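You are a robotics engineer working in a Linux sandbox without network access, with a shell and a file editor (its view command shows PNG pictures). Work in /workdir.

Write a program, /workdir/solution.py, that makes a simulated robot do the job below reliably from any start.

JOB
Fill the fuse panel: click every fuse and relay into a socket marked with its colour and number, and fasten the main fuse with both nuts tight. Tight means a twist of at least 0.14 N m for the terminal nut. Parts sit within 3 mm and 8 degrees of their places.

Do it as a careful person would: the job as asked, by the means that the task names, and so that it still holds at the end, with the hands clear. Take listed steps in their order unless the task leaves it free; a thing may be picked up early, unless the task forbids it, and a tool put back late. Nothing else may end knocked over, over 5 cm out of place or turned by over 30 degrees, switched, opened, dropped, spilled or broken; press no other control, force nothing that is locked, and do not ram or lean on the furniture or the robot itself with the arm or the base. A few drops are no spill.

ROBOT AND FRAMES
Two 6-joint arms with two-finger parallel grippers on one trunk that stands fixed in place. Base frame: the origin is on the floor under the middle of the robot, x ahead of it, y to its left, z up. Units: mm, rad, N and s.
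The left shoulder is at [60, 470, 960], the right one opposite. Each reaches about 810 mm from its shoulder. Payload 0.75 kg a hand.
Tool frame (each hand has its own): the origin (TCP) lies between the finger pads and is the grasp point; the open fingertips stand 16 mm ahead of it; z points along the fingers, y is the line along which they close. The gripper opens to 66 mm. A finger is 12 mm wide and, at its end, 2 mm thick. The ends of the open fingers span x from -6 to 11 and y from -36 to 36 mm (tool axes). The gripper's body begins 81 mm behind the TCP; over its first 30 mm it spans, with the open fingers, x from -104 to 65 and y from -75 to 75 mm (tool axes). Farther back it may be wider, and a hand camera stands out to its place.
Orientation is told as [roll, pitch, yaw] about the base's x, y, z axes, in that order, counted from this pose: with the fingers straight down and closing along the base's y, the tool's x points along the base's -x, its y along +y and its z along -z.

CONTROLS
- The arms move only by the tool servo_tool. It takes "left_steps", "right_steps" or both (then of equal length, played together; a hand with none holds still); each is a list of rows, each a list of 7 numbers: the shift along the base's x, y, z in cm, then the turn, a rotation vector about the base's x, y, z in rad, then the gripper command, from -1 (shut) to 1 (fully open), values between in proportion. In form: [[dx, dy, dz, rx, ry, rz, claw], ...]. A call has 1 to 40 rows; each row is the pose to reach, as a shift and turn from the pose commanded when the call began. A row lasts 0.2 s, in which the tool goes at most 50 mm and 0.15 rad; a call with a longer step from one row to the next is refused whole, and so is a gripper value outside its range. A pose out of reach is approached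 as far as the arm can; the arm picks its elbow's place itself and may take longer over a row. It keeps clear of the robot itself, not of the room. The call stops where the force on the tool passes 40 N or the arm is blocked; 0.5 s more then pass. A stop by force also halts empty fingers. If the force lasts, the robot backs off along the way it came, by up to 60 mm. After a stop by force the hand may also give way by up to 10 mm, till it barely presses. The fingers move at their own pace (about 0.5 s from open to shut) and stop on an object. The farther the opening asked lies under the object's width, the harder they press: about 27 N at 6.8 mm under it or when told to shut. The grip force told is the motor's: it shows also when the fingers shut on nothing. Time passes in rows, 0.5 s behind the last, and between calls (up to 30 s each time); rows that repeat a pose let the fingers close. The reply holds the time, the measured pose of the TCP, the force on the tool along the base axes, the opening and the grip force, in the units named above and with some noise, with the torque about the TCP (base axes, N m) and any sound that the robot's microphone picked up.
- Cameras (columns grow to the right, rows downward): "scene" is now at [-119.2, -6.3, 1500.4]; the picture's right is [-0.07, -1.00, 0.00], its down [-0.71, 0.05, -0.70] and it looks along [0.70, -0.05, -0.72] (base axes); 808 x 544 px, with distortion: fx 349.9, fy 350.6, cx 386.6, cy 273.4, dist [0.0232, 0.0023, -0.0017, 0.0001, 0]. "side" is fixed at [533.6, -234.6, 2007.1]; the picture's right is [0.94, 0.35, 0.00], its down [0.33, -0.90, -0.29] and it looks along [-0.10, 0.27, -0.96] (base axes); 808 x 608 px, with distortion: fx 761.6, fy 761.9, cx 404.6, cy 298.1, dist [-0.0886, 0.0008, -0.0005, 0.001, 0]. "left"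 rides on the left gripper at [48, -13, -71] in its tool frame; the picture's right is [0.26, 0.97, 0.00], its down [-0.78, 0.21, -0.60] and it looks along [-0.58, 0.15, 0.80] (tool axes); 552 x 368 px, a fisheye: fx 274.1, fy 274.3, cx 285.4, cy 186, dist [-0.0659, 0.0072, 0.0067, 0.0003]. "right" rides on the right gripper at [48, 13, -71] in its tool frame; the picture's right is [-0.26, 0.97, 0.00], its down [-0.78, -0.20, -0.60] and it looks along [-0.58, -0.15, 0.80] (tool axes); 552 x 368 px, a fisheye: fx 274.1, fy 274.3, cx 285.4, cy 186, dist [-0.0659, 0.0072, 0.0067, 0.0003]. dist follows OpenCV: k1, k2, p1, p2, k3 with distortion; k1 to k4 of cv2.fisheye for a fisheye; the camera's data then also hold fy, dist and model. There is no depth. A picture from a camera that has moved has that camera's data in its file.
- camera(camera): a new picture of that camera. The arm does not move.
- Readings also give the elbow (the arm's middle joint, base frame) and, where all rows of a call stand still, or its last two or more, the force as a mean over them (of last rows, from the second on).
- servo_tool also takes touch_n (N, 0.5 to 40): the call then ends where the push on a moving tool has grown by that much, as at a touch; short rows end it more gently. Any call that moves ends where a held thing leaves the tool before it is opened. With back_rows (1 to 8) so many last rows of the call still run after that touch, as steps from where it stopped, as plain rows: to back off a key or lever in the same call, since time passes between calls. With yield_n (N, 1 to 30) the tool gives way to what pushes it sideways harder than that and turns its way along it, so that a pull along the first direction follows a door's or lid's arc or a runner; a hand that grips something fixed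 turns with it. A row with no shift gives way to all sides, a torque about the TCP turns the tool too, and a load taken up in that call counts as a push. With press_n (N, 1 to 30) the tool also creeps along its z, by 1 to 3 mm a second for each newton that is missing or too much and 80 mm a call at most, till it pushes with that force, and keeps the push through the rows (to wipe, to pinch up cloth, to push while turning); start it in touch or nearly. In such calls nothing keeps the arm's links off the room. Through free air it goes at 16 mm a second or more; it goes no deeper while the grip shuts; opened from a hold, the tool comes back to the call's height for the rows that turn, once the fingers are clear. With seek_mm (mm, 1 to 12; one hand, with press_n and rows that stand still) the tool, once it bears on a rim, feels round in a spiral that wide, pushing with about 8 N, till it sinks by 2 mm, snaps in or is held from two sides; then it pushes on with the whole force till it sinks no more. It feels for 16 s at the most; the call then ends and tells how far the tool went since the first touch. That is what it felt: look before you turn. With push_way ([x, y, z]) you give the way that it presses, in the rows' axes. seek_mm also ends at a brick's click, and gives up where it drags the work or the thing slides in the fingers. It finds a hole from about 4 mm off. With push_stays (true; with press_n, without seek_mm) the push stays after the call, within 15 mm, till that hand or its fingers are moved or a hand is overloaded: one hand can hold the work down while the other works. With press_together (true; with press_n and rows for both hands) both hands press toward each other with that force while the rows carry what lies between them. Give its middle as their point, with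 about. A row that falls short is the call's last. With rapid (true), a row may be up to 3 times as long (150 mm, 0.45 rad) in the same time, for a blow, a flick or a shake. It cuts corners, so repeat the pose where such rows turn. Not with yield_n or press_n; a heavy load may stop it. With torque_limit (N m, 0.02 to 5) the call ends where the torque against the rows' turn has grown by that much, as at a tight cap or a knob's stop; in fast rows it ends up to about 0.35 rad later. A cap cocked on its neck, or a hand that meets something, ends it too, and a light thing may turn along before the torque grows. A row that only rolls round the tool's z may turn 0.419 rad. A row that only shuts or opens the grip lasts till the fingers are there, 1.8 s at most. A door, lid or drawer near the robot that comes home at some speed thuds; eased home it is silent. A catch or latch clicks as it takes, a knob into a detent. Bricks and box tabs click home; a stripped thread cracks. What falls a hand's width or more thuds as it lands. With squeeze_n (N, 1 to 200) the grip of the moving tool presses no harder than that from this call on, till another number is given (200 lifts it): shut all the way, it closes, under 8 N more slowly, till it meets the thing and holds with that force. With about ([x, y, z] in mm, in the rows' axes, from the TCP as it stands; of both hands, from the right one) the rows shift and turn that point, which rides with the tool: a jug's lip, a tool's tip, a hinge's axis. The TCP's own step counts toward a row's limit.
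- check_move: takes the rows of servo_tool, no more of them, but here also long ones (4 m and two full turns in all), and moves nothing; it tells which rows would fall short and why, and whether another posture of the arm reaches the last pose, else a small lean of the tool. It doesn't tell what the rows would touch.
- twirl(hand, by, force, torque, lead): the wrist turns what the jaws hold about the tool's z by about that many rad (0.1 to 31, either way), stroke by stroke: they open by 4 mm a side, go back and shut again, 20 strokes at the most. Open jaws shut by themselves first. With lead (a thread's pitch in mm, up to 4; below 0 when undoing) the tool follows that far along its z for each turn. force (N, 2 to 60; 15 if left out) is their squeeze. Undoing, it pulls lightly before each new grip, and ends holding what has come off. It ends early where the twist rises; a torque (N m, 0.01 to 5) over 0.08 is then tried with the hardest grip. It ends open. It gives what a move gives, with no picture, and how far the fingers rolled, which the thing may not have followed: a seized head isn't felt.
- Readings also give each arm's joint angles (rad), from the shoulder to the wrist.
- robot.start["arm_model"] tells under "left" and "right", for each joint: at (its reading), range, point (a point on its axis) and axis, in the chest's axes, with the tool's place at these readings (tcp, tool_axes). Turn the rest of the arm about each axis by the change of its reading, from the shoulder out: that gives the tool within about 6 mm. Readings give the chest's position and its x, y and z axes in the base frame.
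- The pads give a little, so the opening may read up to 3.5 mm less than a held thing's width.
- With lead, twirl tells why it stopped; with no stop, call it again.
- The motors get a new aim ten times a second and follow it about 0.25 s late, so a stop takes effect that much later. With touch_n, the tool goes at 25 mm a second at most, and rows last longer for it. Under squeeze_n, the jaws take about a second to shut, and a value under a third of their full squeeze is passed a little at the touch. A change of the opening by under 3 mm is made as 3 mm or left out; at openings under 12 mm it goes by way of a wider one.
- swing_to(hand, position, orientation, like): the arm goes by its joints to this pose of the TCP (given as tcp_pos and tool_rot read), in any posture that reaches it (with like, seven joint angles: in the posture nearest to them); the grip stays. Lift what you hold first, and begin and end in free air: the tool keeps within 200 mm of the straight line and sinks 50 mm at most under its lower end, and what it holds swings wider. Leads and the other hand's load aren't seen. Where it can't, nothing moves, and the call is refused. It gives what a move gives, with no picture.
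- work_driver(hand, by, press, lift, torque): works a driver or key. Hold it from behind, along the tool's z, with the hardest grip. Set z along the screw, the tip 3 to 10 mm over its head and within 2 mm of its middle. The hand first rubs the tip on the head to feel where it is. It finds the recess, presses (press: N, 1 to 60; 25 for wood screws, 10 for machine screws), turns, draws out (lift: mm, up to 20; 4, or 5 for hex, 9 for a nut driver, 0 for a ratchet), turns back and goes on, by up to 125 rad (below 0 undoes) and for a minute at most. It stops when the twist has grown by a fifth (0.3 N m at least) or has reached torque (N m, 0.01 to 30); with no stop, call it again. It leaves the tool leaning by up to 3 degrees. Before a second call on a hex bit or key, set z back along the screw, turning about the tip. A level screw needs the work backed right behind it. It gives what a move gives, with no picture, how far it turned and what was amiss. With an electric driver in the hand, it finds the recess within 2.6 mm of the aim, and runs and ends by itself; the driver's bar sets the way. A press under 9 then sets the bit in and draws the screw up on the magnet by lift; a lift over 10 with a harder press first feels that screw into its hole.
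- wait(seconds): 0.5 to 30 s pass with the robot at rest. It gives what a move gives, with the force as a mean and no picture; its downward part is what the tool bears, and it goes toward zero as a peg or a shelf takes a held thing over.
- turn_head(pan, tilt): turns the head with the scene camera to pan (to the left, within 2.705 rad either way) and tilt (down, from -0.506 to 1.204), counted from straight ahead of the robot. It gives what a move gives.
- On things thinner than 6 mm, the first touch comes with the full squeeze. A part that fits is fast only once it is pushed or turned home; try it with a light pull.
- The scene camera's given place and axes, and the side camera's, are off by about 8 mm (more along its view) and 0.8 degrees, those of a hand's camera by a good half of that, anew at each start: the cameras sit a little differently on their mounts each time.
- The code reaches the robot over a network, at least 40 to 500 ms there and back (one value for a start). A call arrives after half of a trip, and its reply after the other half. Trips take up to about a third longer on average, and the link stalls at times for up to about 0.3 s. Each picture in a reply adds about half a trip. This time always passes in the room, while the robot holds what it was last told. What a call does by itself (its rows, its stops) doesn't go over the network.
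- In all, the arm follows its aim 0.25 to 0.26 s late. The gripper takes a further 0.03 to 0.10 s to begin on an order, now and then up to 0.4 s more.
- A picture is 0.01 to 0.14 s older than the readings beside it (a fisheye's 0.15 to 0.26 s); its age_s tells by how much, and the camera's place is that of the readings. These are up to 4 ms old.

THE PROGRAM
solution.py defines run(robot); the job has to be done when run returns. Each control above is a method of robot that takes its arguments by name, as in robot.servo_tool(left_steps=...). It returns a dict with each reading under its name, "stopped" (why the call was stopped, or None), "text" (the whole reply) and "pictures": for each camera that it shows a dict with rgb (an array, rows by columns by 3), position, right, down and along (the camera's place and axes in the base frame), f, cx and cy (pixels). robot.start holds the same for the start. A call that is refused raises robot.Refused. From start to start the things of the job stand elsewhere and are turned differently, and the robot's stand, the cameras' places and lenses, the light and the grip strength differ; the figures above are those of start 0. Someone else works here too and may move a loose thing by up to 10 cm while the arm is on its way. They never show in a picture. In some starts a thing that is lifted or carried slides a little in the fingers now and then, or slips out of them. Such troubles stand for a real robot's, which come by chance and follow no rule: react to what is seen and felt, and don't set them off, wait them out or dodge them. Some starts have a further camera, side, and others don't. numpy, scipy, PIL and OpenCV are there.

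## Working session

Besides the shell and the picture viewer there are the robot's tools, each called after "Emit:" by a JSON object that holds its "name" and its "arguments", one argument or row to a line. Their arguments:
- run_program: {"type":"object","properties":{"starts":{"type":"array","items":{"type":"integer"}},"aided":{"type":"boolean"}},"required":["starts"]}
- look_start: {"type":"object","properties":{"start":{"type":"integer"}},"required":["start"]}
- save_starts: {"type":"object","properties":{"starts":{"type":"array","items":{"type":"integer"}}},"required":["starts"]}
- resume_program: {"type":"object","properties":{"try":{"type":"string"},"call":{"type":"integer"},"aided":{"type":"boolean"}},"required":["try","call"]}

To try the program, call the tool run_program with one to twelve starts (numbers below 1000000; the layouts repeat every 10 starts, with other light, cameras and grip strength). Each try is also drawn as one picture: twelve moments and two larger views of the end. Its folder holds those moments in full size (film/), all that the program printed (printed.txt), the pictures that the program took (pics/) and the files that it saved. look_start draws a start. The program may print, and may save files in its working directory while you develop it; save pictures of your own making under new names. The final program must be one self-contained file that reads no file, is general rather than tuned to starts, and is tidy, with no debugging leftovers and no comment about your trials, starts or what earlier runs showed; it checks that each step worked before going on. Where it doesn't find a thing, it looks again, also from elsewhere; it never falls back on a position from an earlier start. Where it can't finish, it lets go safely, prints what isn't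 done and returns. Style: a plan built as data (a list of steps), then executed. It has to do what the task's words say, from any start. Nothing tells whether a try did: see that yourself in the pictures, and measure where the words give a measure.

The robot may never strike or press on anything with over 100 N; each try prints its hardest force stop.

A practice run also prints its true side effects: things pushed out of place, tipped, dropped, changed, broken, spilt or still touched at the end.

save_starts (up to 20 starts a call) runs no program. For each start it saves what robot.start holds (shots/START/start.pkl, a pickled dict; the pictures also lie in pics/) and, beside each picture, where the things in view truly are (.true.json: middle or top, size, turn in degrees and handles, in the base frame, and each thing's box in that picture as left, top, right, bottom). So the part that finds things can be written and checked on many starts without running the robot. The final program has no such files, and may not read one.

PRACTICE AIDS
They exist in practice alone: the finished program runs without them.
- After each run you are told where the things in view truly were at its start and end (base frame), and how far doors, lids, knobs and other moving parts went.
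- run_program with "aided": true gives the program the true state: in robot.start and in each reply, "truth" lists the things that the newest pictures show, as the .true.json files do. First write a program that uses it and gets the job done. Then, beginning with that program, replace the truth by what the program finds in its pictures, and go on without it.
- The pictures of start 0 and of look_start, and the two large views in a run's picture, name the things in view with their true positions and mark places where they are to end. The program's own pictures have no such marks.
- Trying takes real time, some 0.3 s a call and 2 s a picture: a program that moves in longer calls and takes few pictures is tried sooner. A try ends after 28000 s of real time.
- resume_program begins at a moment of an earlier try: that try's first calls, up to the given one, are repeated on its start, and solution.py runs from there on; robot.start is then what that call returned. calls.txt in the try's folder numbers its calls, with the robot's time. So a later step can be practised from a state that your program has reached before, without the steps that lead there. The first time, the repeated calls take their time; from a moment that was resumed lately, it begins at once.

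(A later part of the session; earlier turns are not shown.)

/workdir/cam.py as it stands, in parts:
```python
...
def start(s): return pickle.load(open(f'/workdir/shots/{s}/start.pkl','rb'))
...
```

View /workdir/v/a.png

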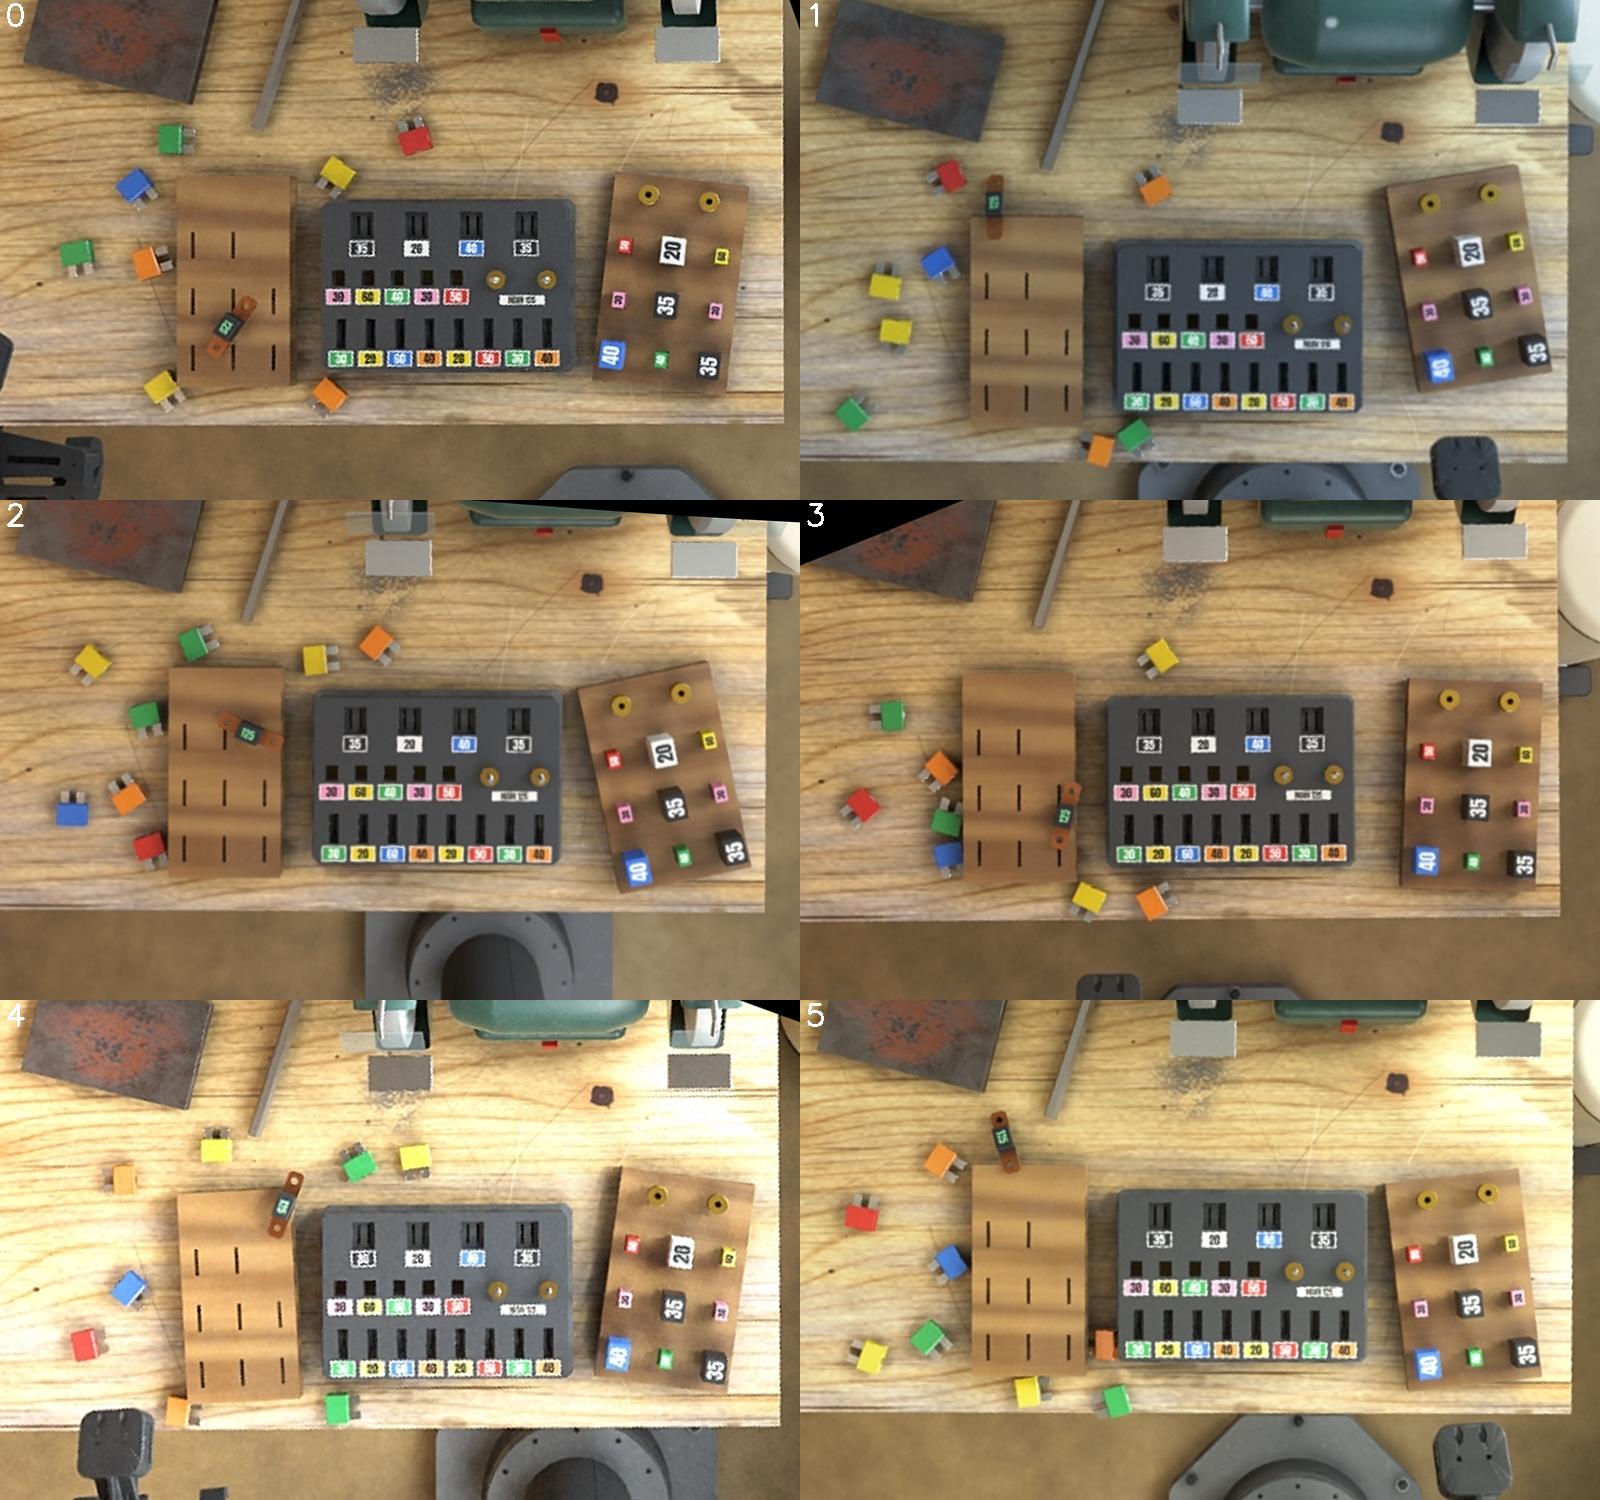

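View /workdir/v/b.png

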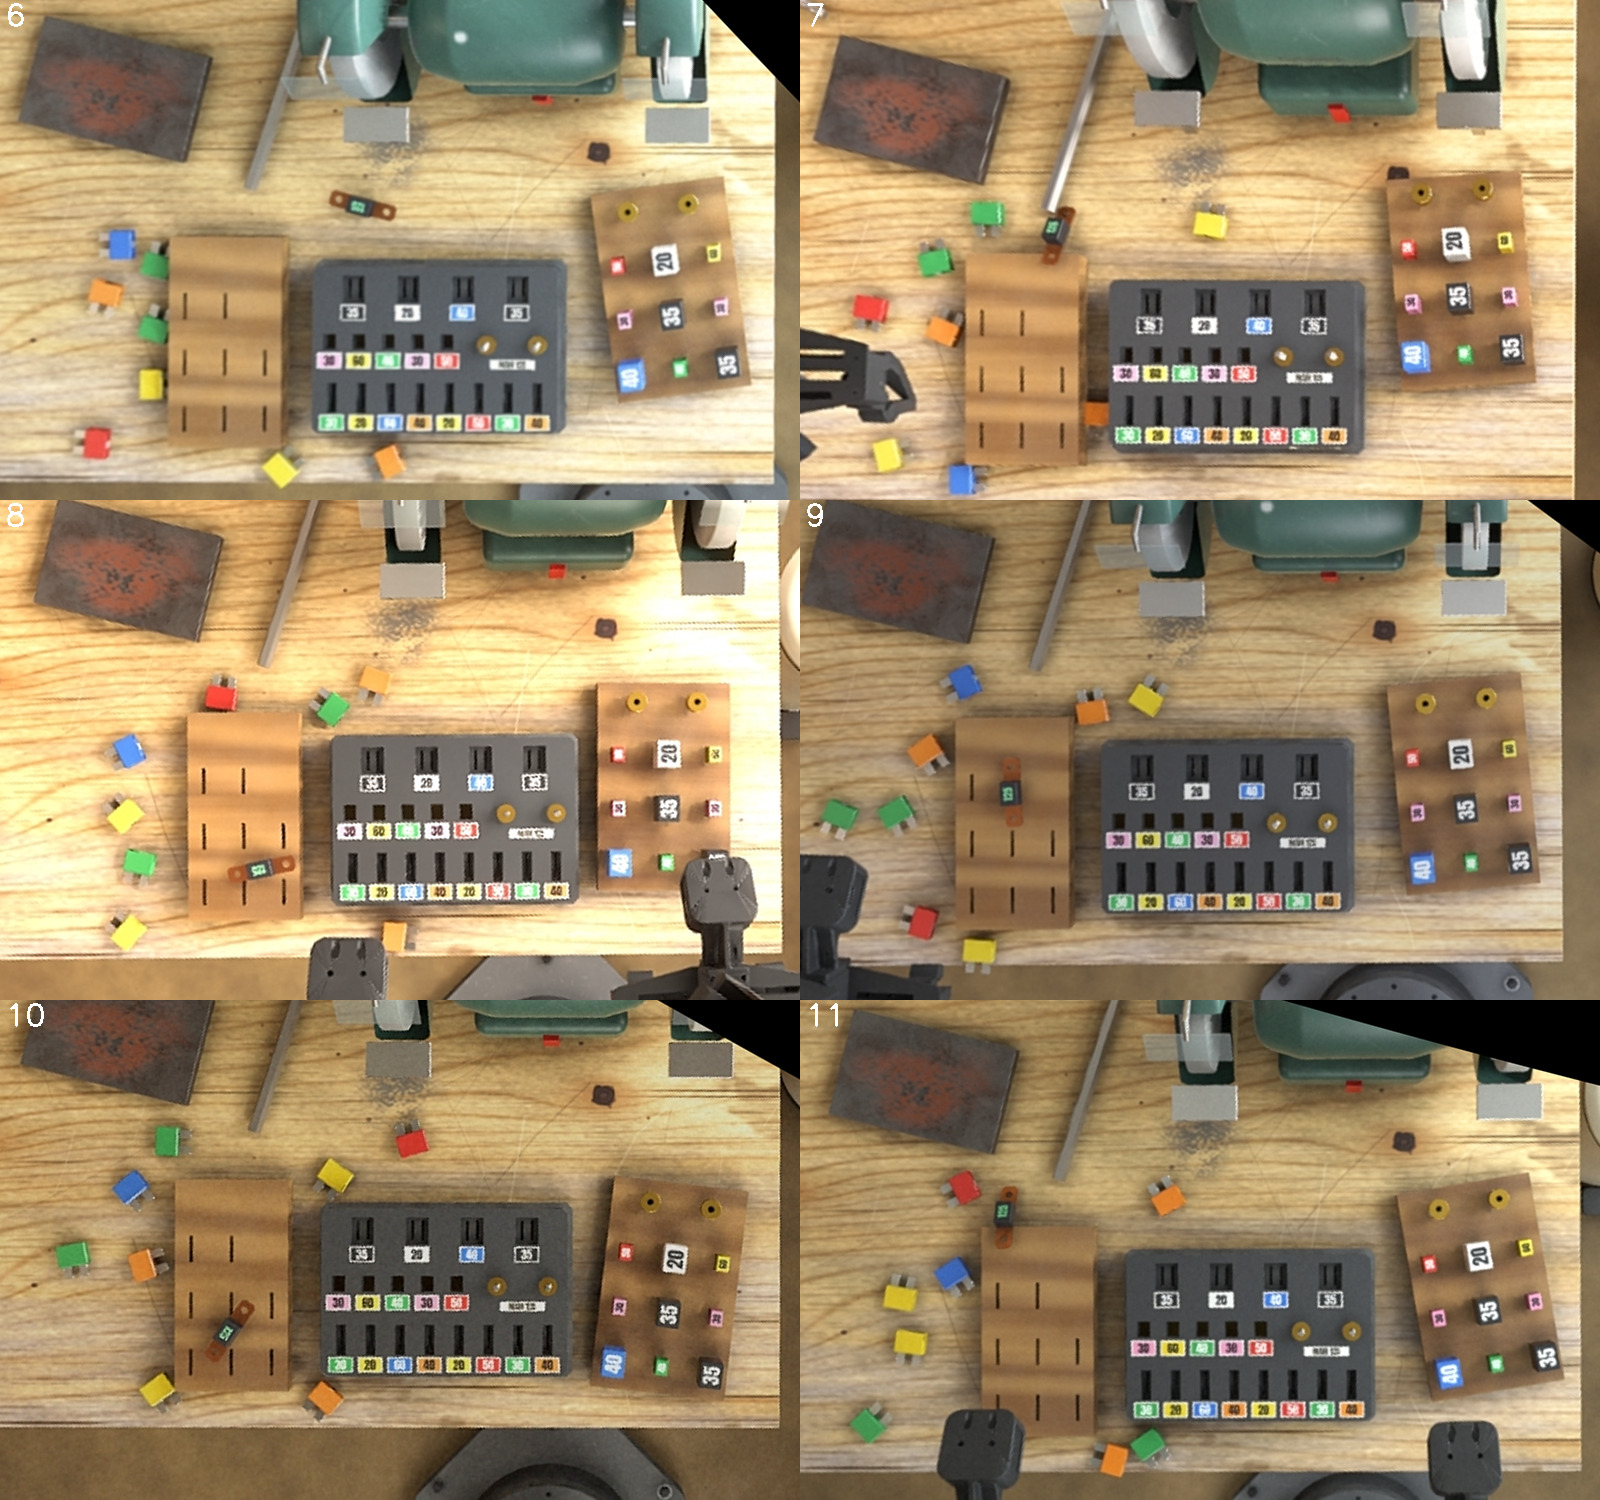

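```bash
cd /workdir; python3 -c "
from cam import *
for s in range(12):
    d=start(s)
    m=d['arm_model']
    print(s,m['left']['point'][1],m['right']['point'][1],d['chest axes'][0],d['head pan, tilt'], d['pictures']['scene']['position'],d['pictures']['scene']['f'],d['pictures']['left']['f'],d['pictures']['left']['cx'],d['pictures']['left']['cy'],d['pictures']['left']['rgb'].shape)
"
cat > solution.py <<'E'
import numpy as np, pickle, time
from scipy.spatial.transform import Rotation as Rot
D=np.diag([-1.,1,-1])
def RR(rpy): return Rot.from_euler('xyz',rpy).as_matrix()@D
def run(robot):
    log=[]
    st=robot.start
    print([k for k in dir(robot) if not k.startswith('_')])
    print(st.get('truth'))
    cmd={h:[np.array(st[h+'_tcp_pos']),RR(st[h+'_tool_rot'])] for h in('left','right')}
    def rows(h,p,R,g,n=None,hold=2):
        dp=np.array(p)-cmd[h][0]; dr=Rot.from_matrix(R@cmd[h][1].T).as_rotvec()
        n=n or int(max(1,np.ceil(np.linalg.norm(dp)/30),np.ceil(np.linalg.norm(dr)/0.12)))
        return [list(dp/10*min(1,i/n))+list(dr*min(1,i/n))+[g] for i in range(1,n+1+hold)]
    def go(h,p,R,g=1,**k):
        t0=time.time()
        r=robot.servo_tool(**{h+'_steps':rows(h,p,R,g,**k)})
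        cmd[h]=[np.array(p,float),R]
        print('go',h,np.round(p,1),'->',r[h+'_tcp_pos'],r[h+'_tool_rot'],r[h+'_contact_force'],r['stopped'],list(r.get('pictures',{})),r['t'],round(time.time()-t0,2))
        return r
    def pic(c):
        t0=time.time();r=robot.camera(camera=c); log.append(r); print('pic',r['t'],time.time()-t0); return r
    for h,p in [('left',(529,38,850)),('left',(529,-13,850)),('right',(529,-13,850)),('left',(580,60,850)),('left',(470,190,850))]:
        r=robot.check_move(**{h+'_steps':rows(h,p,D,1,n=1,hold=0)})
        print(h,p,r)
    r=go('left',(450,200,950),D); print(r['text'])
    r=pic('left'); print(r['text'])
    go('left',(450,200,900),D); pic('left')
    go('left',(450,120,900),D); pic('left')
    go('left',(470,120,870),D); pic('left')
    for d in [(1,0,0),(2,0,0),(3,0,0),(4,0,0),(5,0,0),(4,0,0),(3,0,0),(2,0,0),(1,0,0),(0,0,0),(0,1,0),(0,2,0),(0,3,0),(0,4,0),(0,3,0),(0,2,0),(0,1,0),(0,0,0),(0,0,1),(0,0,2),(0,0,3),(0,0,4),(0,0,6),(0,0,8),(0,0,6),(0,0,4),(0,0,2),(0,0,0)]:
        go('left',np.array((470,120,870))+d,D)
    R=Rot.from_euler('yz',[-0.5,-0.7]).as_matrix()@D
    go('left',(510,40,900),R); pic('left')
    go('left',(560,90,890),R); pic('left')
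    go('left',(560,90,890),R,g=-1,hold=5); pic('left')
    go('left',(450,300,950),D); pic('left')
    go('left',(520,400,870),D); pic('left')
    go('right',(450,-150,1007),D);
    go('right',(450,-150,920),D); pic('right')
    go('right',(520,-150,890),D); pic('right')
    pic('side');pic('scene')
    pickle.dump(log,open('log.pkl','wb'))
E
```

```text
0 [60.0, 470.0, 0.0] [60.0, -470.0, 0.0] [1.0, -0.0002, 0.0] [-0.072, 0.799] [-119.2   -6.3 1500.4] 349.9 274.1 285.4 186.0 (368, 552, 3)
1 [60.0, 470.0, 0.0] [60.0, -470.0, 0.0] [1.0, -0.0002, 0.0] [0.36, 0.668] [-118.6   33.1 1512.4] 327.9 274.1 285.4 186.0 (368, 552, 3)
2 [60.0, 470.0, 0.0] [60.0, -470.0, 0.0] [1.0, -0.0002, 0.0] [0.281, 0.881] [-127.    23.1 1493.4] 355.7 274.1 285.4 186.0 (368, 552, 3)
3 [60.0, 470.0, 0.0] [60.0, -470.0, 0.0] [1.0, -0.0002, 0.0] [0.274, 0.707] [-117.8   25.1 1508.8] 418.9 274.1 285.4 186.0 (368, 552, 3)
4 [60.0, 470.0, 0.0] [60.0, -470.0, 0.0] [1.0, -0.0002, 0.0] [0.152, 0.941] [-128.5   12.  1488.6] 400.6 274.1 285.4 186.0 (368, 552, 3)
5 [60.0, 470.0, 0.0] [60.0, -470.0, 0.0] [1.0, -0.0002, 0.0] [0.312, 0.62] [-115.4   29.7 1516.9] 303.4 274.1 285.4 186.0 (368, 552, 3)
6 [60.0, 470.0, 0.0] [60.0, -470.0, 0.0] [1.0, -0.0002, 0.0] [0.091, 0.937] [-127.7    7.3 1488.8] 413.4 274.1 285.4 186.0 (368, 552, 3)
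7 [60.0, 470.0, 0.0] [60.0, -470.0, 0.0] [1.0, -0.0002, 0.0] [0.204, 0.77] [-119.3   18.2 1503.1] 332.4 274.1 285.4 186.0 (368, 552, 3)
8 [60.0, 470.0, 0.0] [60.0, -470.0, 0.0] [1.0, -0.0002, 0.0] [0.173, 0.641] [-113.    16.4 1514.9] 333.3 274.1 285.4 186.0 (368, 552, 3)
9 [60.0, 470.0, 0.0] [60.0, -470.0, 0.0] [1.0, -0.0002, 0.0] [0.436, 0.843] [-129.5   36.2 1496.7] 374.4 274.1 285.4 186.0 (368, 552, 3)
10 [60.0, 470.0, 0.0] [60.0, -470.0, 0.0] [1.0, 0.0, 0.0] [0.197, 0.819] [-121.8   16.9 1498.7] 391.4 274.1 285.4 186.0 (368, 552, 3)
11 [60.0, 470.0, 0.0] [60.0, -470.0, 0.0] [1.0, -0.0002, 0.0] [0.415, 0.723] [-122.9   37.1 1507.2] 326.7 274.1 285.4 186.0 (368, 552, 3)
```

Emit:
{"name": "run_program", "arguments": {
  "starts": [0],
  "aided": true
}}

```text
start 0: the program crashed; ended at 5 s after 7 calls; force stops 0; side effects: none; picture: runs/002_start0/film.png
truly, at the start (base frame, mm): main fuse middle [488.0, 298.0, 826.0], turned 145.0 degrees; green blade fuse middle [676.0, 359.0, 804.0], turned 88.0 degrees; yellow blade fuse middle [423.0, 370.0, 804.0], turned -26.0 degrees; blue blade fuse middle [625.0, 398.0, 804.0], turned 40.0 degrees; orange blade fuse middle [415.0, 210.0, 804.0], turned -42.0 degrees; yellow blade fuse middle [636.0, 201.0, 804.0], turned -175.0 degrees; red blade fuse middle [680.0, 122.0, 804.0], turned -163.0 degrees; green blade fuse middle [556.0, 459.0, 804.0], turned 11.0 degrees; orange blade fuse middle [553.0, 384.0, 804.0], turned 107.0 degrees; pink cartridge fuse middle [514.0, -87.0, 819.0], turned -97.0 degrees; yellow cartridge fuse middle [556.0, -189.0, 819.0], turned -97.0 degrees; green cartridge fuse middle [455.0, -129.0, 819.0], turned -97.0 degrees; pink cartridge fuse middle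 [503.0, -183.0, 819.0], turned -97.0 degrees; red cartridge fuse middle [567.0, -94.0, 819.0], turned -97.0 degrees; black relay middle [449.0, -176.0, 825.0], turned -97.0 degrees; white relay middle [562.0, -141.0, 825.0], turned -97.0 degrees
truly, at the end (base frame, mm): main fuse middle [488.0, 298.0, 826.0], turned 145.0 degrees; green blade fuse middle [676.0, 359.0, 804.0], turned 88.0 degrees; yellow blade fuse middle [423.0, 370.0, 804.0], turned -26.0 degrees; blue blade fuse middle [625.0, 398.0, 804.0], turned 40.0 degrees; orange blade fuse middle [415.0, 210.0, 804.0], turned -42.0 degrees; yellow blade fuse middle [636.0, 201.0, 804.0], turned -175.0 degrees; red blade fuse middle [680.0, 122.0, 804.0], turned -163.0 degrees; green blade fuse middle [556.0, 459.0, 804.0], turned 11.0 degrees; orange blade fuse middle [553.0, 384.0, 804.0], turned 107.0 degrees; pink cartridge fuse middle [514.0, -87.0, 819.0], turned -97.0 degrees; yellow cartridge fuse middle [556.0, -189.0, 819.0], turned -97.0 degrees; green cartridge fuse middle [455.0, -129.0, 819.0], turned -97.0 degrees; pink cartridge fuse middle [503.0, -183.0, 819.0], turned -97.0 degrees; red cartridge fuse middle [567.0, -94.0, 819.0], turned -97.0 degrees; black relay middle [449.0, -176.0, 825.0], turned -97.0 degrees; white relay middle [562.0, -141.0, 825.0], turned -97.0 degrees
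0, 15.0, 28.0], 'yaw': -97.0, 'tilt': 0, 'foot_top_z': [805.0, 833.0]}, {'name': 'yellow cartridge fuse', 'centre': [556.0, -189.0, 819.0], 'size': [12.0, 15.0, 28.0], 'yaw': -97.0, 'tilt': 0, 'foot_top_z': [805.0, 833.0]}, {'name': 'green cartridge fuse', 'centre': [455.0, -129.0, 819.0], 'size': [12.0, 15.0, 28.0], 'yaw': -97.0, 'tilt': 0, 'foot_top_z': [805.0, 833.0]}, {'name': 'pink cartridge fuse', 'centre': [503.0, -183.0, 819.0], 'size': [12.0, 15.0, 28.0], 'yaw': -97.0, 'tilt': 0, 'foot_top_z': [805.0, 833.0]}, {'name': 'red cartridge fuse', 'centre': [567.0, -94.0, 819.0], 'size': [12.0, 15.0, 28.0], 'yaw': -97.0, 'tilt': 0, 'foot_top_z': [805.0, 833.0]}, {'name': 'black relay', 'centre': [449.0, -176.0, 825.0], 'size': [22.0, 26.0, 36.0], 'yaw': -97.0, 'tilt': 0, 'foot_top_z': [807.0, 843.0]}, {'name': 'white relay', 'centre': [562.0, -141.0, 825.0], 'size': [22.0, 26.0, 36.0], 'yaw': -97.0, 'tilt': 0, 'foot_top_z': [807.0, 843.0]}], 'pictures': {}}
go left [450 200 950] -> [447.6, 203.6, 947.2] [0.005, 0.003, -0.002] [-9.8, 6.3, -1.8] None [] 4.0 1.99
t: 4.0
left_tcp_pos: [447.6, 203.6, 947.2]
left_tool_rot: [0.005, 0.003, -0.002]
left_contact_force: [-9.8, 6.3, -1.8]
left_mean force: [-8.43, 6.07, -1.68]
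left_moment: [0.02, 0.05, -0.06]
left_opening: 65.9
left_grip_force: 0.1
left_joint angles: [0.604, 0.426, 0.0, 1.351, -0.002, 1.372, 0.6]
left_elbow: [207.1, 369.1, 1208.9]
right_tcp_pos: [376.1, -646.8, 1007.5]
right_tool_rot: [0.014, 0.024, -0.001]
right_contact_force: [-0.9, 0.1, -0.3]
right_mean force: [-1.39, 0.41, -0.64]
right_moment: [0.0, -0.09, 0.0]
right_opening: 65.9
right_grip_force: 0.1
right_joint angles: [-0.51, 0.042, 0.0, 1.696, 0.0, 1.431, -0.508]
right_elbow: [123.0, -504.9, 1257.0]
left joints allow a turn about the tool's z of: [3.665, -2.443]
chest position: [0.1, 0.2, 960.1]
chest axes: [[1.0, 0.0, 0.0], [0.0, 1.0, 0.0], [0.0, 0.0, 1.0]]
head pan, tilt: [-0.072, 0.799]
Traceback (most recent call last):
  File "solution.py", line 27, in run
    r=pic('left'); print(r['text'])
  File "solution.py", line 22, in pic
    t0=time.time();r=robot.camera(camera=c); log.append(r); print('pic',r['t'],time.time()-t0); return r
                                                                        ~^^^^^
KeyError: 't'
```

```bash
cd /workdir; cut -c1-700 runs/002_start0/printed.txt | head -8; cat runs/002_start0/calls.txt; ls runs/002_start0; sed -i "s/print('pic',r\['t'\],time.time()-t0)/print('pic',list(r),time.time()-t0)/; s/print(st.get('truth'))//" solution.py; python3 - <<'E'
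s=open('/workdir/solution.py').read()
s=s.replace("print(h,p,r)","print(h,p,r['text'])").replace("        cmd[h]=[np.array(p,float),R]\n","        cmd[h]=[np.array(p,float),R]; log.append(r)\n")
open('/workdir/solution.py','w').write(s)
E
```

```text
['Refused', 'start']
[{'name': 'main fuse', 'centre': [488.0, 298.0, 826.0], 'size': [68.0, 17.0, 14.0], 'yaw': 145.0, 'tilt': 0, 'foot_top_z': [819.0, 833.0]}, {'name': 'green blade fuse', 'centre': [676.0, 359.0, 804.0], 'size': [9.0, 29.0, 34.0], 'yaw': 88.0, 'tilt': 90, 'foot_top_z': [800.0, 809.0]}, {'name': 'yellow blade fuse', 'centre': [423.0, 370.0, 804.0], 'size': [9.0, 29.0, 34.0], 'yaw': -26.0, 'tilt': 90, 'foot_top_z': [800.0, 809.0]}, {'name': 'blue blade fuse', 'centre': [625.0, 398.0, 804.0], 'size': [9.0, 29.0, 34.0], 'yaw': 40.0, 'tilt': 90, 'foot_top_z': [800.0, 809.0]}, {'name': 'orange blade fuse', 'centre': [415.0, 210.0, 804.0], 'size': [9.0, 29.0, 34.0], 'yaw': -42.0, 'tilt': 90, 'foot_to
left (529, 38, 850) {'stopped': None, 'text': 'left hand would fall short: row 1 (row 1: the arm is stretched; short by 51.0 mm and 0.0 rad; no clear posture reaches the last pose from here; it does with the tool turned by [-0.367, -0.367, 0.0] rad about the base axes)', 'left hand would fall short': 'row 1 (row 1: the arm is stretched; short by 51.0 mm and 0.0 rad; no clear posture reaches the last pose from here; it does with the tool turned by [-0.367, -0.367, 0.0] rad about the base axes)', 'truth': [{'name': 'main fuse', 'centre': [488.0, 298.0, 826.0], 'size': [68.0, 17.0, 14.0], 'yaw': 145.0, 'tilt': 0, 'foot_top_z': [819.0, 833.0]}, {'name': 'green blade fuse', 'centre': [676.0, 359.
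left (529, -13, 850) {'stopped': None, 'text': 'left hand would fall short: row 1 (row 1: the arm is stretched; short by 99.0 mm and 0.0 rad; no clear posture reaches the last pose from here)', 'left hand would fall short': 'row 1 (row 1: the arm is stretched; short by 99.0 mm and 0.0 rad; no clear posture reaches the last pose from here)', 'truth': [{'name': 'main fuse', 'centre': [488.0, 298.0, 826.0], 'size': [68.0, 17.0, 14.0], 'yaw': 145.0, 'tilt': 0, 'foot_top_z': [819.0, 833.0]}, {'name': 'green blade fuse', 'centre': [676.0, 359.0, 804.0], 'size': [9.0, 29.0, 34.0], 'yaw': 88.0, 'tilt': 90, 'foot_top_z': [800.0, 809.0]}, {'name': 'yellow blade fuse', 'centre': [423.0, 370.0, 804.0], 
right (529, -13, 850) {'stopped': None, 'text': 'right hand would fall short: row 1 (row 1: the arm is stretched; short by 73.0 mm and 0.0 rad; no clear posture reaches the last pose from here; it does with the tool turned by [0.367, -0.367, 0.017] rad about the base axes)', 'right hand would fall short': 'row 1 (row 1: the arm is stretched; short by 73.0 mm and 0.0 rad; no clear posture reaches the last pose from here; it does with the tool turned by [0.367, -0.367, 0.017] rad about the base axes)', 'truth': [{'name': 'main fuse', 'centre': [488.0, 298.0, 826.0], 'size': [68.0, 17.0, 14.0], 'yaw': 145.0, 'tilt': 0, 'foot_top_z': [819.0, 833.0]}, {'name': 'green blade fuse', 'centre': [676.0
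left (580, 60, 850) {'stopped': None, 'text': 'left hand would fall short: row 1 (row 1: the arm is stretched; short by 82.0 mm and 0.0 rad; no clear posture reaches the last pose from here)', 'left hand would fall short': 'row 1 (row 1: the arm is stretched; short by 82.0 mm and 0.0 rad; no clear posture reaches the last pose from here)', 'truth': [{'name': 'main fuse', 'centre': [488.0, 298.0, 826.0], 'size': [68.0, 17.0, 14.0], 'yaw': 145.0, 'tilt': 0, 'foot_top_z': [819.0, 833.0]}, {'name': 'green blade fuse', 'centre': [676.0, 359.0, 804.0], 'size': [9.0, 29.0, 34.0], 'yaw': 88.0, 'tilt': 90, 'foot_top_z': [800.0, 809.0]}, {'name': 'yellow blade fuse', 'centre': [423.0, 370.0, 804.0], '
left (470, 190, 850) {'stopped': None, 'text': 'every row is in reach', 'every row is in reach': '', 'truth': [{'name': 'main fuse', 'centre': [488.0, 298.0, 826.0], 'size': [68.0, 17.0, 14.0], 'yaw': 145.0, 'tilt': 0, 'foot_top_z': [819.0, 833.0]}, {'name': 'green blade fuse', 'centre': [676.0, 359.0, 804.0], 'size': [9.0, 29.0, 34.0], 'yaw': 88.0, 'tilt': 90, 'foot_top_z': [800.0, 809.0]}, {'name': 'yellow blade fuse', 'centre': [423.0, 370.0, 804.0], 'size': [9.0, 29.0, 34.0], 'yaw': -26.0, 'tilt': 90, 'foot_top_z': [800.0, 809.0]}, {'name': 'blue blade fuse', 'centre': [625.0, 398.0, 804.0], 'size': [9.0, 29.0, 34.0], 'yaw': 40.0, 'tilt': 90, 'foot_top_z': [800.0, 809.0]}, {'name': 'oran
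go left [450 200 950] -> [447.6, 203.6, 947.2] [0.005, 0.003, -0.002] [-9.8, 6.3, -1.8] None [] 4.0 1.99
1 0.2 s check_move
2 0.5 s check_move
3 0.8 s check_move
4 1.1 s check_move
5 1.4 s check_move
6 4.0 s servo_tool
7 4.3 s camera
calls.txt
film
film.png
pics
printed.txt
solution.py
```

Emit:
{"name": "run_program", "arguments": {
  "starts": [0],
  "aided": true
}}

```text
start 0: the program ran to its end; ended at 75 s after 58 calls; force stops 0; side effects: none; picture: runs/003_start0/film.png
truly, at the start (base frame, mm): main fuse middle [488.0, 298.0, 826.0], turned 145.0 degrees; green blade fuse middle [676.0, 359.0, 804.0], turned 88.0 degrees; yellow blade fuse middle [423.0, 370.0, 804.0], turned -26.0 degrees; blue blade fuse middle [625.0, 398.0, 804.0], turned 40.0 degrees; orange blade fuse middle [415.0, 210.0, 804.0], turned -42.0 degrees; yellow blade fuse middle [636.0, 201.0, 804.0], turned -175.0 degrees; red blade fuse middle [680.0, 122.0, 804.0], turned -163.0 degrees; green blade fuse middle [556.0, 459.0, 804.0], turned 11.0 degrees; orange blade fuse middle [553.0, 384.0, 804.0], turned 107.0 degrees; pink cartridge fuse middle [514.0, -87.0, 819.0], turned -97.0 degrees; yellow cartridge fuse middle [556.0, -189.0, 819.0], turned -97.0 degrees; green cartridge fuse middle [455.0, -129.0, 819.0], turned -97.0 degrees; pink cartridge fuse middle [503.0, -183.0, 819.0], turned -97.0 degrees; red cartridge fuse middle [567.0, -94.0, 819.0], turned -97.0 degrees; black relay middle [449.0, -176.0, 825.0], turned -97.0 degrees; white relay middle [562.0, -141.0, 825.0], turned -97.0 degrees
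truly, at the end (base frame, mm): main fuse middle [488.0, 298.0, 826.0], turned 145.0 degrees; green blade fuse middle [676.0, 359.0, 804.0], turned 88.0 degrees; yellow blade fuse middle [423.0, 370.0, 804.0], turned -26.0 degrees; blue blade fuse middle [625.0, 398.0, 804.0], turned 40.0 degrees; orange blade fuse middle [415.0, 210.0, 804.0], turned -42.0 degrees; yellow blade fuse middle [636.0, 201.0, 804.0], turned -175.0 degrees; red blade fuse middle [680.0, 122.0, 804.0], turned -163.0 degrees; green blade fuse middle [556.0, 459.0, 804.0], turned 11.0 degrees; orange blade fuse middle [553.0, 384.0, 804.0], turned 107.0 degrees; pink cartridge fuse middle [514.0, -87.0, 819.0], turned -97.0 degrees; yellow cartridge fuse middle [556.0, -189.0, 819.0], turned -97.0 degrees; green cartridge fuse middle [455.0, -129.0, 819.0], turned -97.0 degrees; pink cartridge fuse middle [503.0, -183.0, 819.0], turned -97.0 degrees; red cartridge fuse middle [567.0, -94.0, 819.0], turned -97.0 degrees; black relay middle [449.0, -176.0, 825.0], turned -97.0 degrees; white relay middle [562.0, -141.0, 825.0], turned -97.0 degrees
002] [-3.8, 2.5, -1.6] None [] 37.8 0.98
go left [470 120 872] -> [466.1, 125.0, 859.3] [0.018, 0.012, 0.002] [-4.2, 3.2, -3.0] None [] 39.2 1.1
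go left [470 120 873] -> [466.1, 124.9, 860.0] [0.018, 0.012, 0.002] [-4.0, 5.2, -2.2] None [] 40.6 0.93
go left [470 120 874] -> [466.0, 124.9, 860.9] [0.019, 0.014, 0.002] [-4.3, 4.7, -3.0] None [] 42.1 1.6
go left [470 120 876] -> [465.8, 124.9, 861.7] [0.019, 0.016, 0.002] [-3.6, 4.5, -2.3] None [] 43.5 1.05
go left [470 120 878] -> [466.2, 124.6, 863.9] [0.019, 0.014, 0.002] [-4.2, 3.4, -2.6] None [] 44.9 1.07
go left [470 120 876] -> [467.1, 123.9, 864.2] [0.016, 0.01, 0.002] [3.0, -0.2, -0.6] None [] 46.4 0.91
go left [470 120 874] -> [467.7, 123.3, 864.3] [0.014, 0.009, 0.002] [1.7, -1.5, -1.0] None [] 47.8 1.74
go left [470 120 872] -> [468.2, 122.6, 864.6] [0.01, 0.003, 0.002] [2.7, -1.2, -0.3] None [] 49.1 1.05
go left [470 120 870] -> [469.3, 121.8, 864.2] [0.007, 0.0, 0.002] [7.0, -4.6, 1.5] None [] 50.5 1.35
go left [510  40 900] -> [510.1, 44.3, 881.9] [-0.002, -0.475, -0.691] [11.0, -9.9, -2.0] None [] 53.3 2.38
pic ['stopped', 'text', 'taken', 'truth', 'pictures'] 2.679738759994507
go left [560  90 890] -> [556.4, 92.9, 882.9] [-0.007, -0.488, -0.693] [-11.5, 8.2, -0.2] None [] 55.5 1.64
pic ['stopped', 'text', 'taken', 'truth', 'pictures'] 1.3077328205108643
go left [560  90 890] -> [556.5, 92.0, 883.0] [-0.009, -0.488, -0.698] [-7.0, 5.4, 0.2] None [] 58.4 2.49
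pic ['stopped', 'text', 'taken', 'truth', 'pictures'] 1.8150057792663574
go left [450 300 950] -> [449.1, 299.9, 944.6] [0.007, 0.009, -0.011] [10.0, -4.1, 0.0] None [] 61.8 2.77
pic ['stopped', 'text', 'taken', 'truth', 'pictures'] 1.2170238494873047
go left [520 400 870] -> [514.2, 401.4, 868.8] [-0.002, 0.009, 0.002] [-10.0, 2.3, -0.1] None [] 64.5 1.5
pic ['stopped', 'text', 'taken', 'truth', 'pictures'] 1.570753574371338
go right [ 450 -150 1007] -> [450.0, -151.4, 1004.1] [-0.021, 0.002, 0.009] [-9.8, -9.4, -4.3] None [] 69.5 3.14
go right [ 450 -150  920] -> [450.8, -151.4, 920.7] [-0.014, -0.007, 0.005] [2.5, 1.5, 3.4] None [] 71.3 1.41
pic ['stopped', 'text', 'taken', 'truth', 'pictures'] 1.6766204833984375
go right [ 520 -150  890] -> [516.4, -151.0, 884.2] [-0.021, 0.003, 0.0] [-13.1, -8.7, -1.4] None [] 73.5 1.15
pic ['stopped', 'text', 'taken', 'truth', 'pictures'] 1.250706434249878
pic ['stopped', 'text', 'taken', 'truth', 'pictures'] 1.4960572719573975
pic ['stopped', 'text', 'taken', 'truth', 'pictures'] 1.461625099182129
```

```bash
cd /workdir; grep '^go' runs/003_start0/printed.txt | head -26; ls runs/003_start0 runs/003_start0/pics; python3 -c "
import cv2,glob,numpy as np
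fs=sorted(glob.glob('runs/003_start0/pics/*left.png'))+sorted(glob.glob('runs/003_start0/pics/*right.png'))
fs=[f for f in fs if '000_' not in f]
ims=[cv2.imread(f) for f in fs]
print(fs)
while len(ims)%3: ims.append(ims[0]*0)
cv2.imwrite('v/a.png',np.vstack([np.hstack(ims[i:i+3]) for i in range(0,len(ims),3)]))
"
```

```text
go left [450 200 950] -> [447.6, 203.6, 947.2] [0.005, 0.003, -0.002] [-9.8, 6.3, -1.8] None [] 4.0 2.01
go left [450 200 900] -> [450.6, 201.2, 904.2] [-0.005, -0.01, -0.002] [2.2, -0.6, 3.4] None [] 6.1 1.36
go left [450 120 900] -> [447.2, 124.3, 896.3] [0.007, 0.0, -0.004] [-9.5, 8.8, -1.7] None [] 8.3 1.92
go left [470 120 870] -> [464.7, 121.6, 865.5] [0.009, 0.004, 0.003] [-10.5, 8.9, 0.7] None [] 10.4 1.33
go left [471 120 870] -> [466.1, 120.6, 866.5] [0.007, 0.002, 0.002] [-10.4, 9.2, -0.7] None [] 12.3 1.57
go left [472 120 870] -> [466.4, 120.5, 866.3] [0.007, 0.002, 0.002] [-11.2, 8.8, -1.1] None [] 13.7 1.55
go left [473 120 870] -> [466.8, 120.4, 866.1] [0.007, 0.002, 0.002] [-11.2, 9.3, -1.1] None [] 15.1 0.83
go left [474 120 870] -> [468.9, 120.8, 866.3] [0.009, 0.002, 0.002] [-10.8, 9.4, 0.2] None [] 16.5 1.35
go left [475 120 870] -> [469.2, 120.9, 866.0] [0.009, 0.002, 0.002] [-10.3, 7.9, -0.2] None [] 17.9 1.29
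go left [474 120 870] -> [469.5, 120.5, 866.0] [0.007, 0.002, 0.002] [-4.9, 2.9, 1.3] None [] 19.3 1.86
go left [473 120 870] -> [469.8, 120.4, 865.9] [0.007, 0.0, 0.002] [-1.6, 1.2, 1.3] None [] 20.7 1.27
go left [472 120 870] -> [470.3, 120.3, 865.8] [0.005, -0.002, 0.002] [1.5, -2.6, 1.5] None [] 22.3 1.43
go left [471 120 870] -> [469.2, 121.4, 863.1] [0.009, 0.002, 0.002] [6.5, -5.7, -0.1] None [] 23.6 1.3
go left [470 120 870] -> [468.1, 122.1, 860.5] [0.011, 0.004, 0.002] [5.8, -4.9, -0.7] None [] 25.0 1.42
go left [470 121 870] -> [468.0, 122.2, 860.5] [0.011, 0.004, 0.002] [5.0, -4.4, -1.6] None [] 26.4 1.05
go left [470 122 870] -> [467.6, 122.4, 860.0] [0.012, 0.005, 0.002] [7.6, -6.7, -1.1] None [] 27.8 0.87
go left [470 123 870] -> [466.9, 123.2, 859.1] [0.012, 0.007, 0.002] [10.1, -8.6, 0.2] None [] 29.2 0.99
go left [470 124 870] -> [467.0, 124.2, 857.8] [0.014, 0.009, 0.002] [9.4, -9.9, -0.2] None [] 30.7 1.63
go left [470 123 870] -> [466.7, 124.6, 857.9] [0.015, 0.01, 0.002] [2.8, -3.0, -1.6] None [] 32.1 0.79
go left [470 122 870] -> [466.8, 124.6, 858.1] [0.014, 0.009, 0.002] [2.0, -2.8, -1.3] None [] 33.5 0.93
go left [470 121 870] -> [466.7, 124.8, 858.4] [0.015, 0.01, 0.002] [-1.4, 1.7, -1.9] None [] 34.9 0.75
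go left [470 120 870] -> [466.5, 124.9, 858.7] [0.015, 0.01, 0.002] [-3.8, 3.4, -2.5] None [] 36.4 1.65
go left [470 120 871] -> [466.5, 124.8, 858.9] [0.015, 0.01, 0.002] [-3.8, 2.5, -1.6] None [] 37.8 0.98
go left [470 120 872] -> [466.1, 125.0, 859.3] [0.018, 0.012, 0.002] [-4.2, 3.2, -3.0] None [] 39.2 1.1
go left [470 120 873] -> [466.1, 124.9, 860.0] [0.018, 0.012, 0.002] [-4.0, 5.2, -2.2] None [] 40.6 0.93
go left [470 120 874] -> [466.0, 124.9, 860.9] [0.019, 0.014, 0.002] [-4.3, 4.7, -3.0] None [] 42.1 1.6
runs/003_start0:
calls.txt
film
film.png
log.pkl
pics
printed.txt
solution.py

runs/003_start0/pics:
000_left.json
000_left.png
000_right.json
000_right.png
000_scene.json
000_scene.png
000_side.json
000_side.png
007_left.json
007_left.png
010_left.json
010_left.png
012_left.json
012_left.png
014_left.json
014_left.png
052_left.json
052_left.png
054_left.json
054_left.png
057_left.json
057_left.png
059_left.json
059_left.png
062_left.json
062_left.png
066_right.json
066_right.png
068_right.json
068_right.png
069_side.json
069_side.png
070_scene.json
070_scene.png
['runs/003_start0/pics/007_left.png', 'runs/003_start0/pics/010_left.png', 'runs/003_start0/pics/012_left.png', 'runs/003_start0/pics/014_left.png', 'runs/003_start0/pics/052_left.png', 'runs/003_start0/pics/054_left.png', 'runs/003_start0/pics/057_left.png', 'runs/003_start0/pics/059_left.png', 'runs/003_start0/pics/062_left.png', 'runs/003_start0/pics/066_right.png', 'runs/003_start0/pics/068_right.png']
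```

View /workdir/v/a.png

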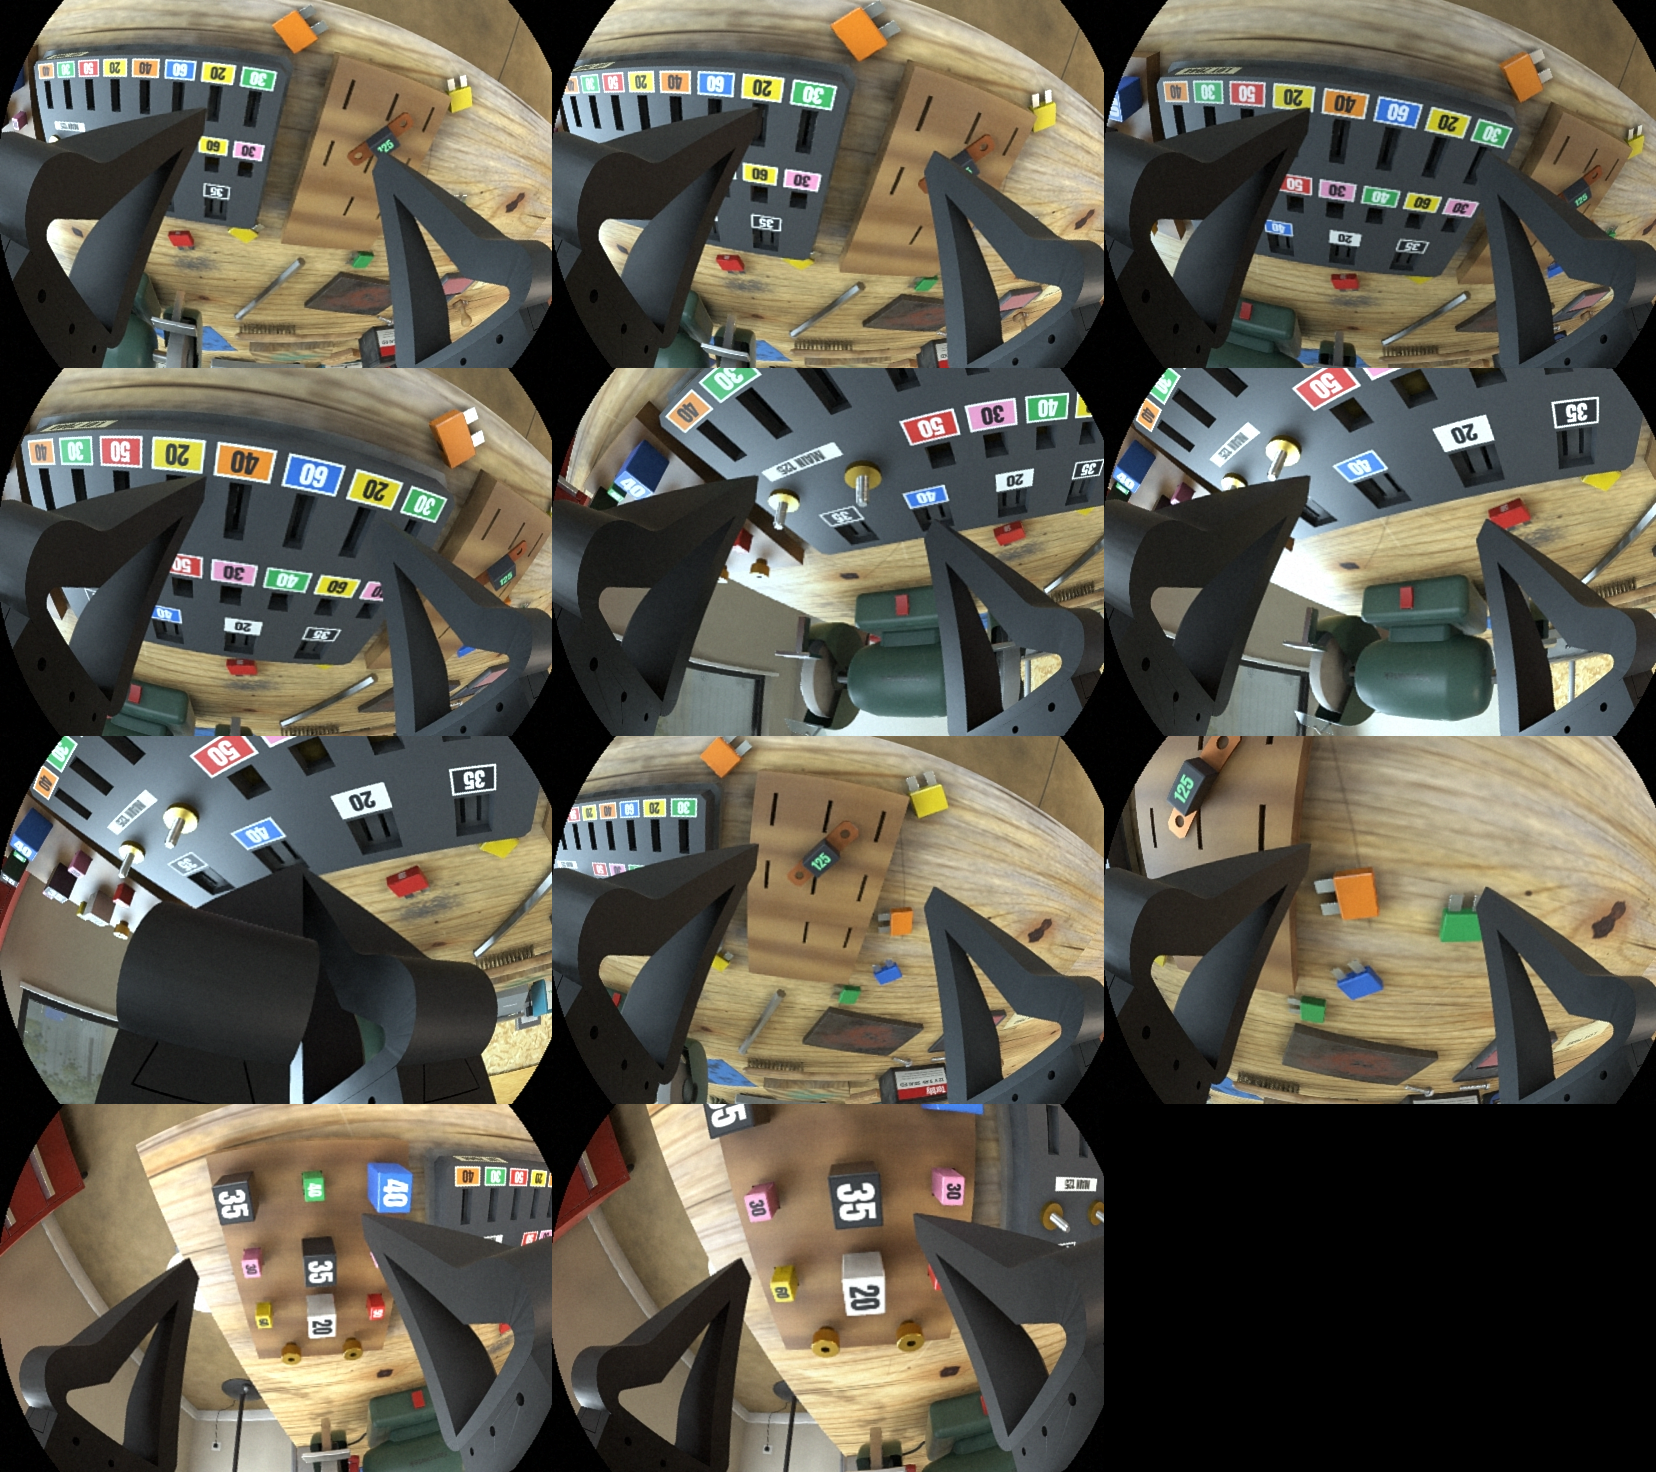

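```bash
cd /workdir; python3 -c "
import cv2,numpy as np
def L(n,box,s):
    im=cv2.imread(f'runs/003_start0/pics/{n}.png')[box[1]:box[3],box[0]:box[2]]
    return cv2.resize(im,None,fx=s,fy=s,interpolation=cv2.INTER_CUBIC)
a=L('054_left',(80,0,552,170),3.4); b=L('014_left',(80,50,552,220),3.4)
cv2.imwrite('v/a.png',np.vstack([a,b]))
a=L('068_right',(150,0,450,280),3); b=L('062_left',(40,0,390,280),3)
cv2.imwrite('v/b.png',np.hstack([a,b]))
"; python3 -c "import mujoco" ; python3 -c "import numba"; which gcc cc
```

```text
Traceback (most recent call last):
  File "<string>", line 1, in <module>
    import numba
ModuleNotFoundError: No module named 'numba'
which: no gcc in (/usr/local/sbin:/usr/local/bin:/usr/sbin:/usr/bin:/sbin:/bin)
which: no cc in (/usr/local/sbin:/usr/local/bin:/usr/sbin:/usr/bin:/sbin:/bin)
```

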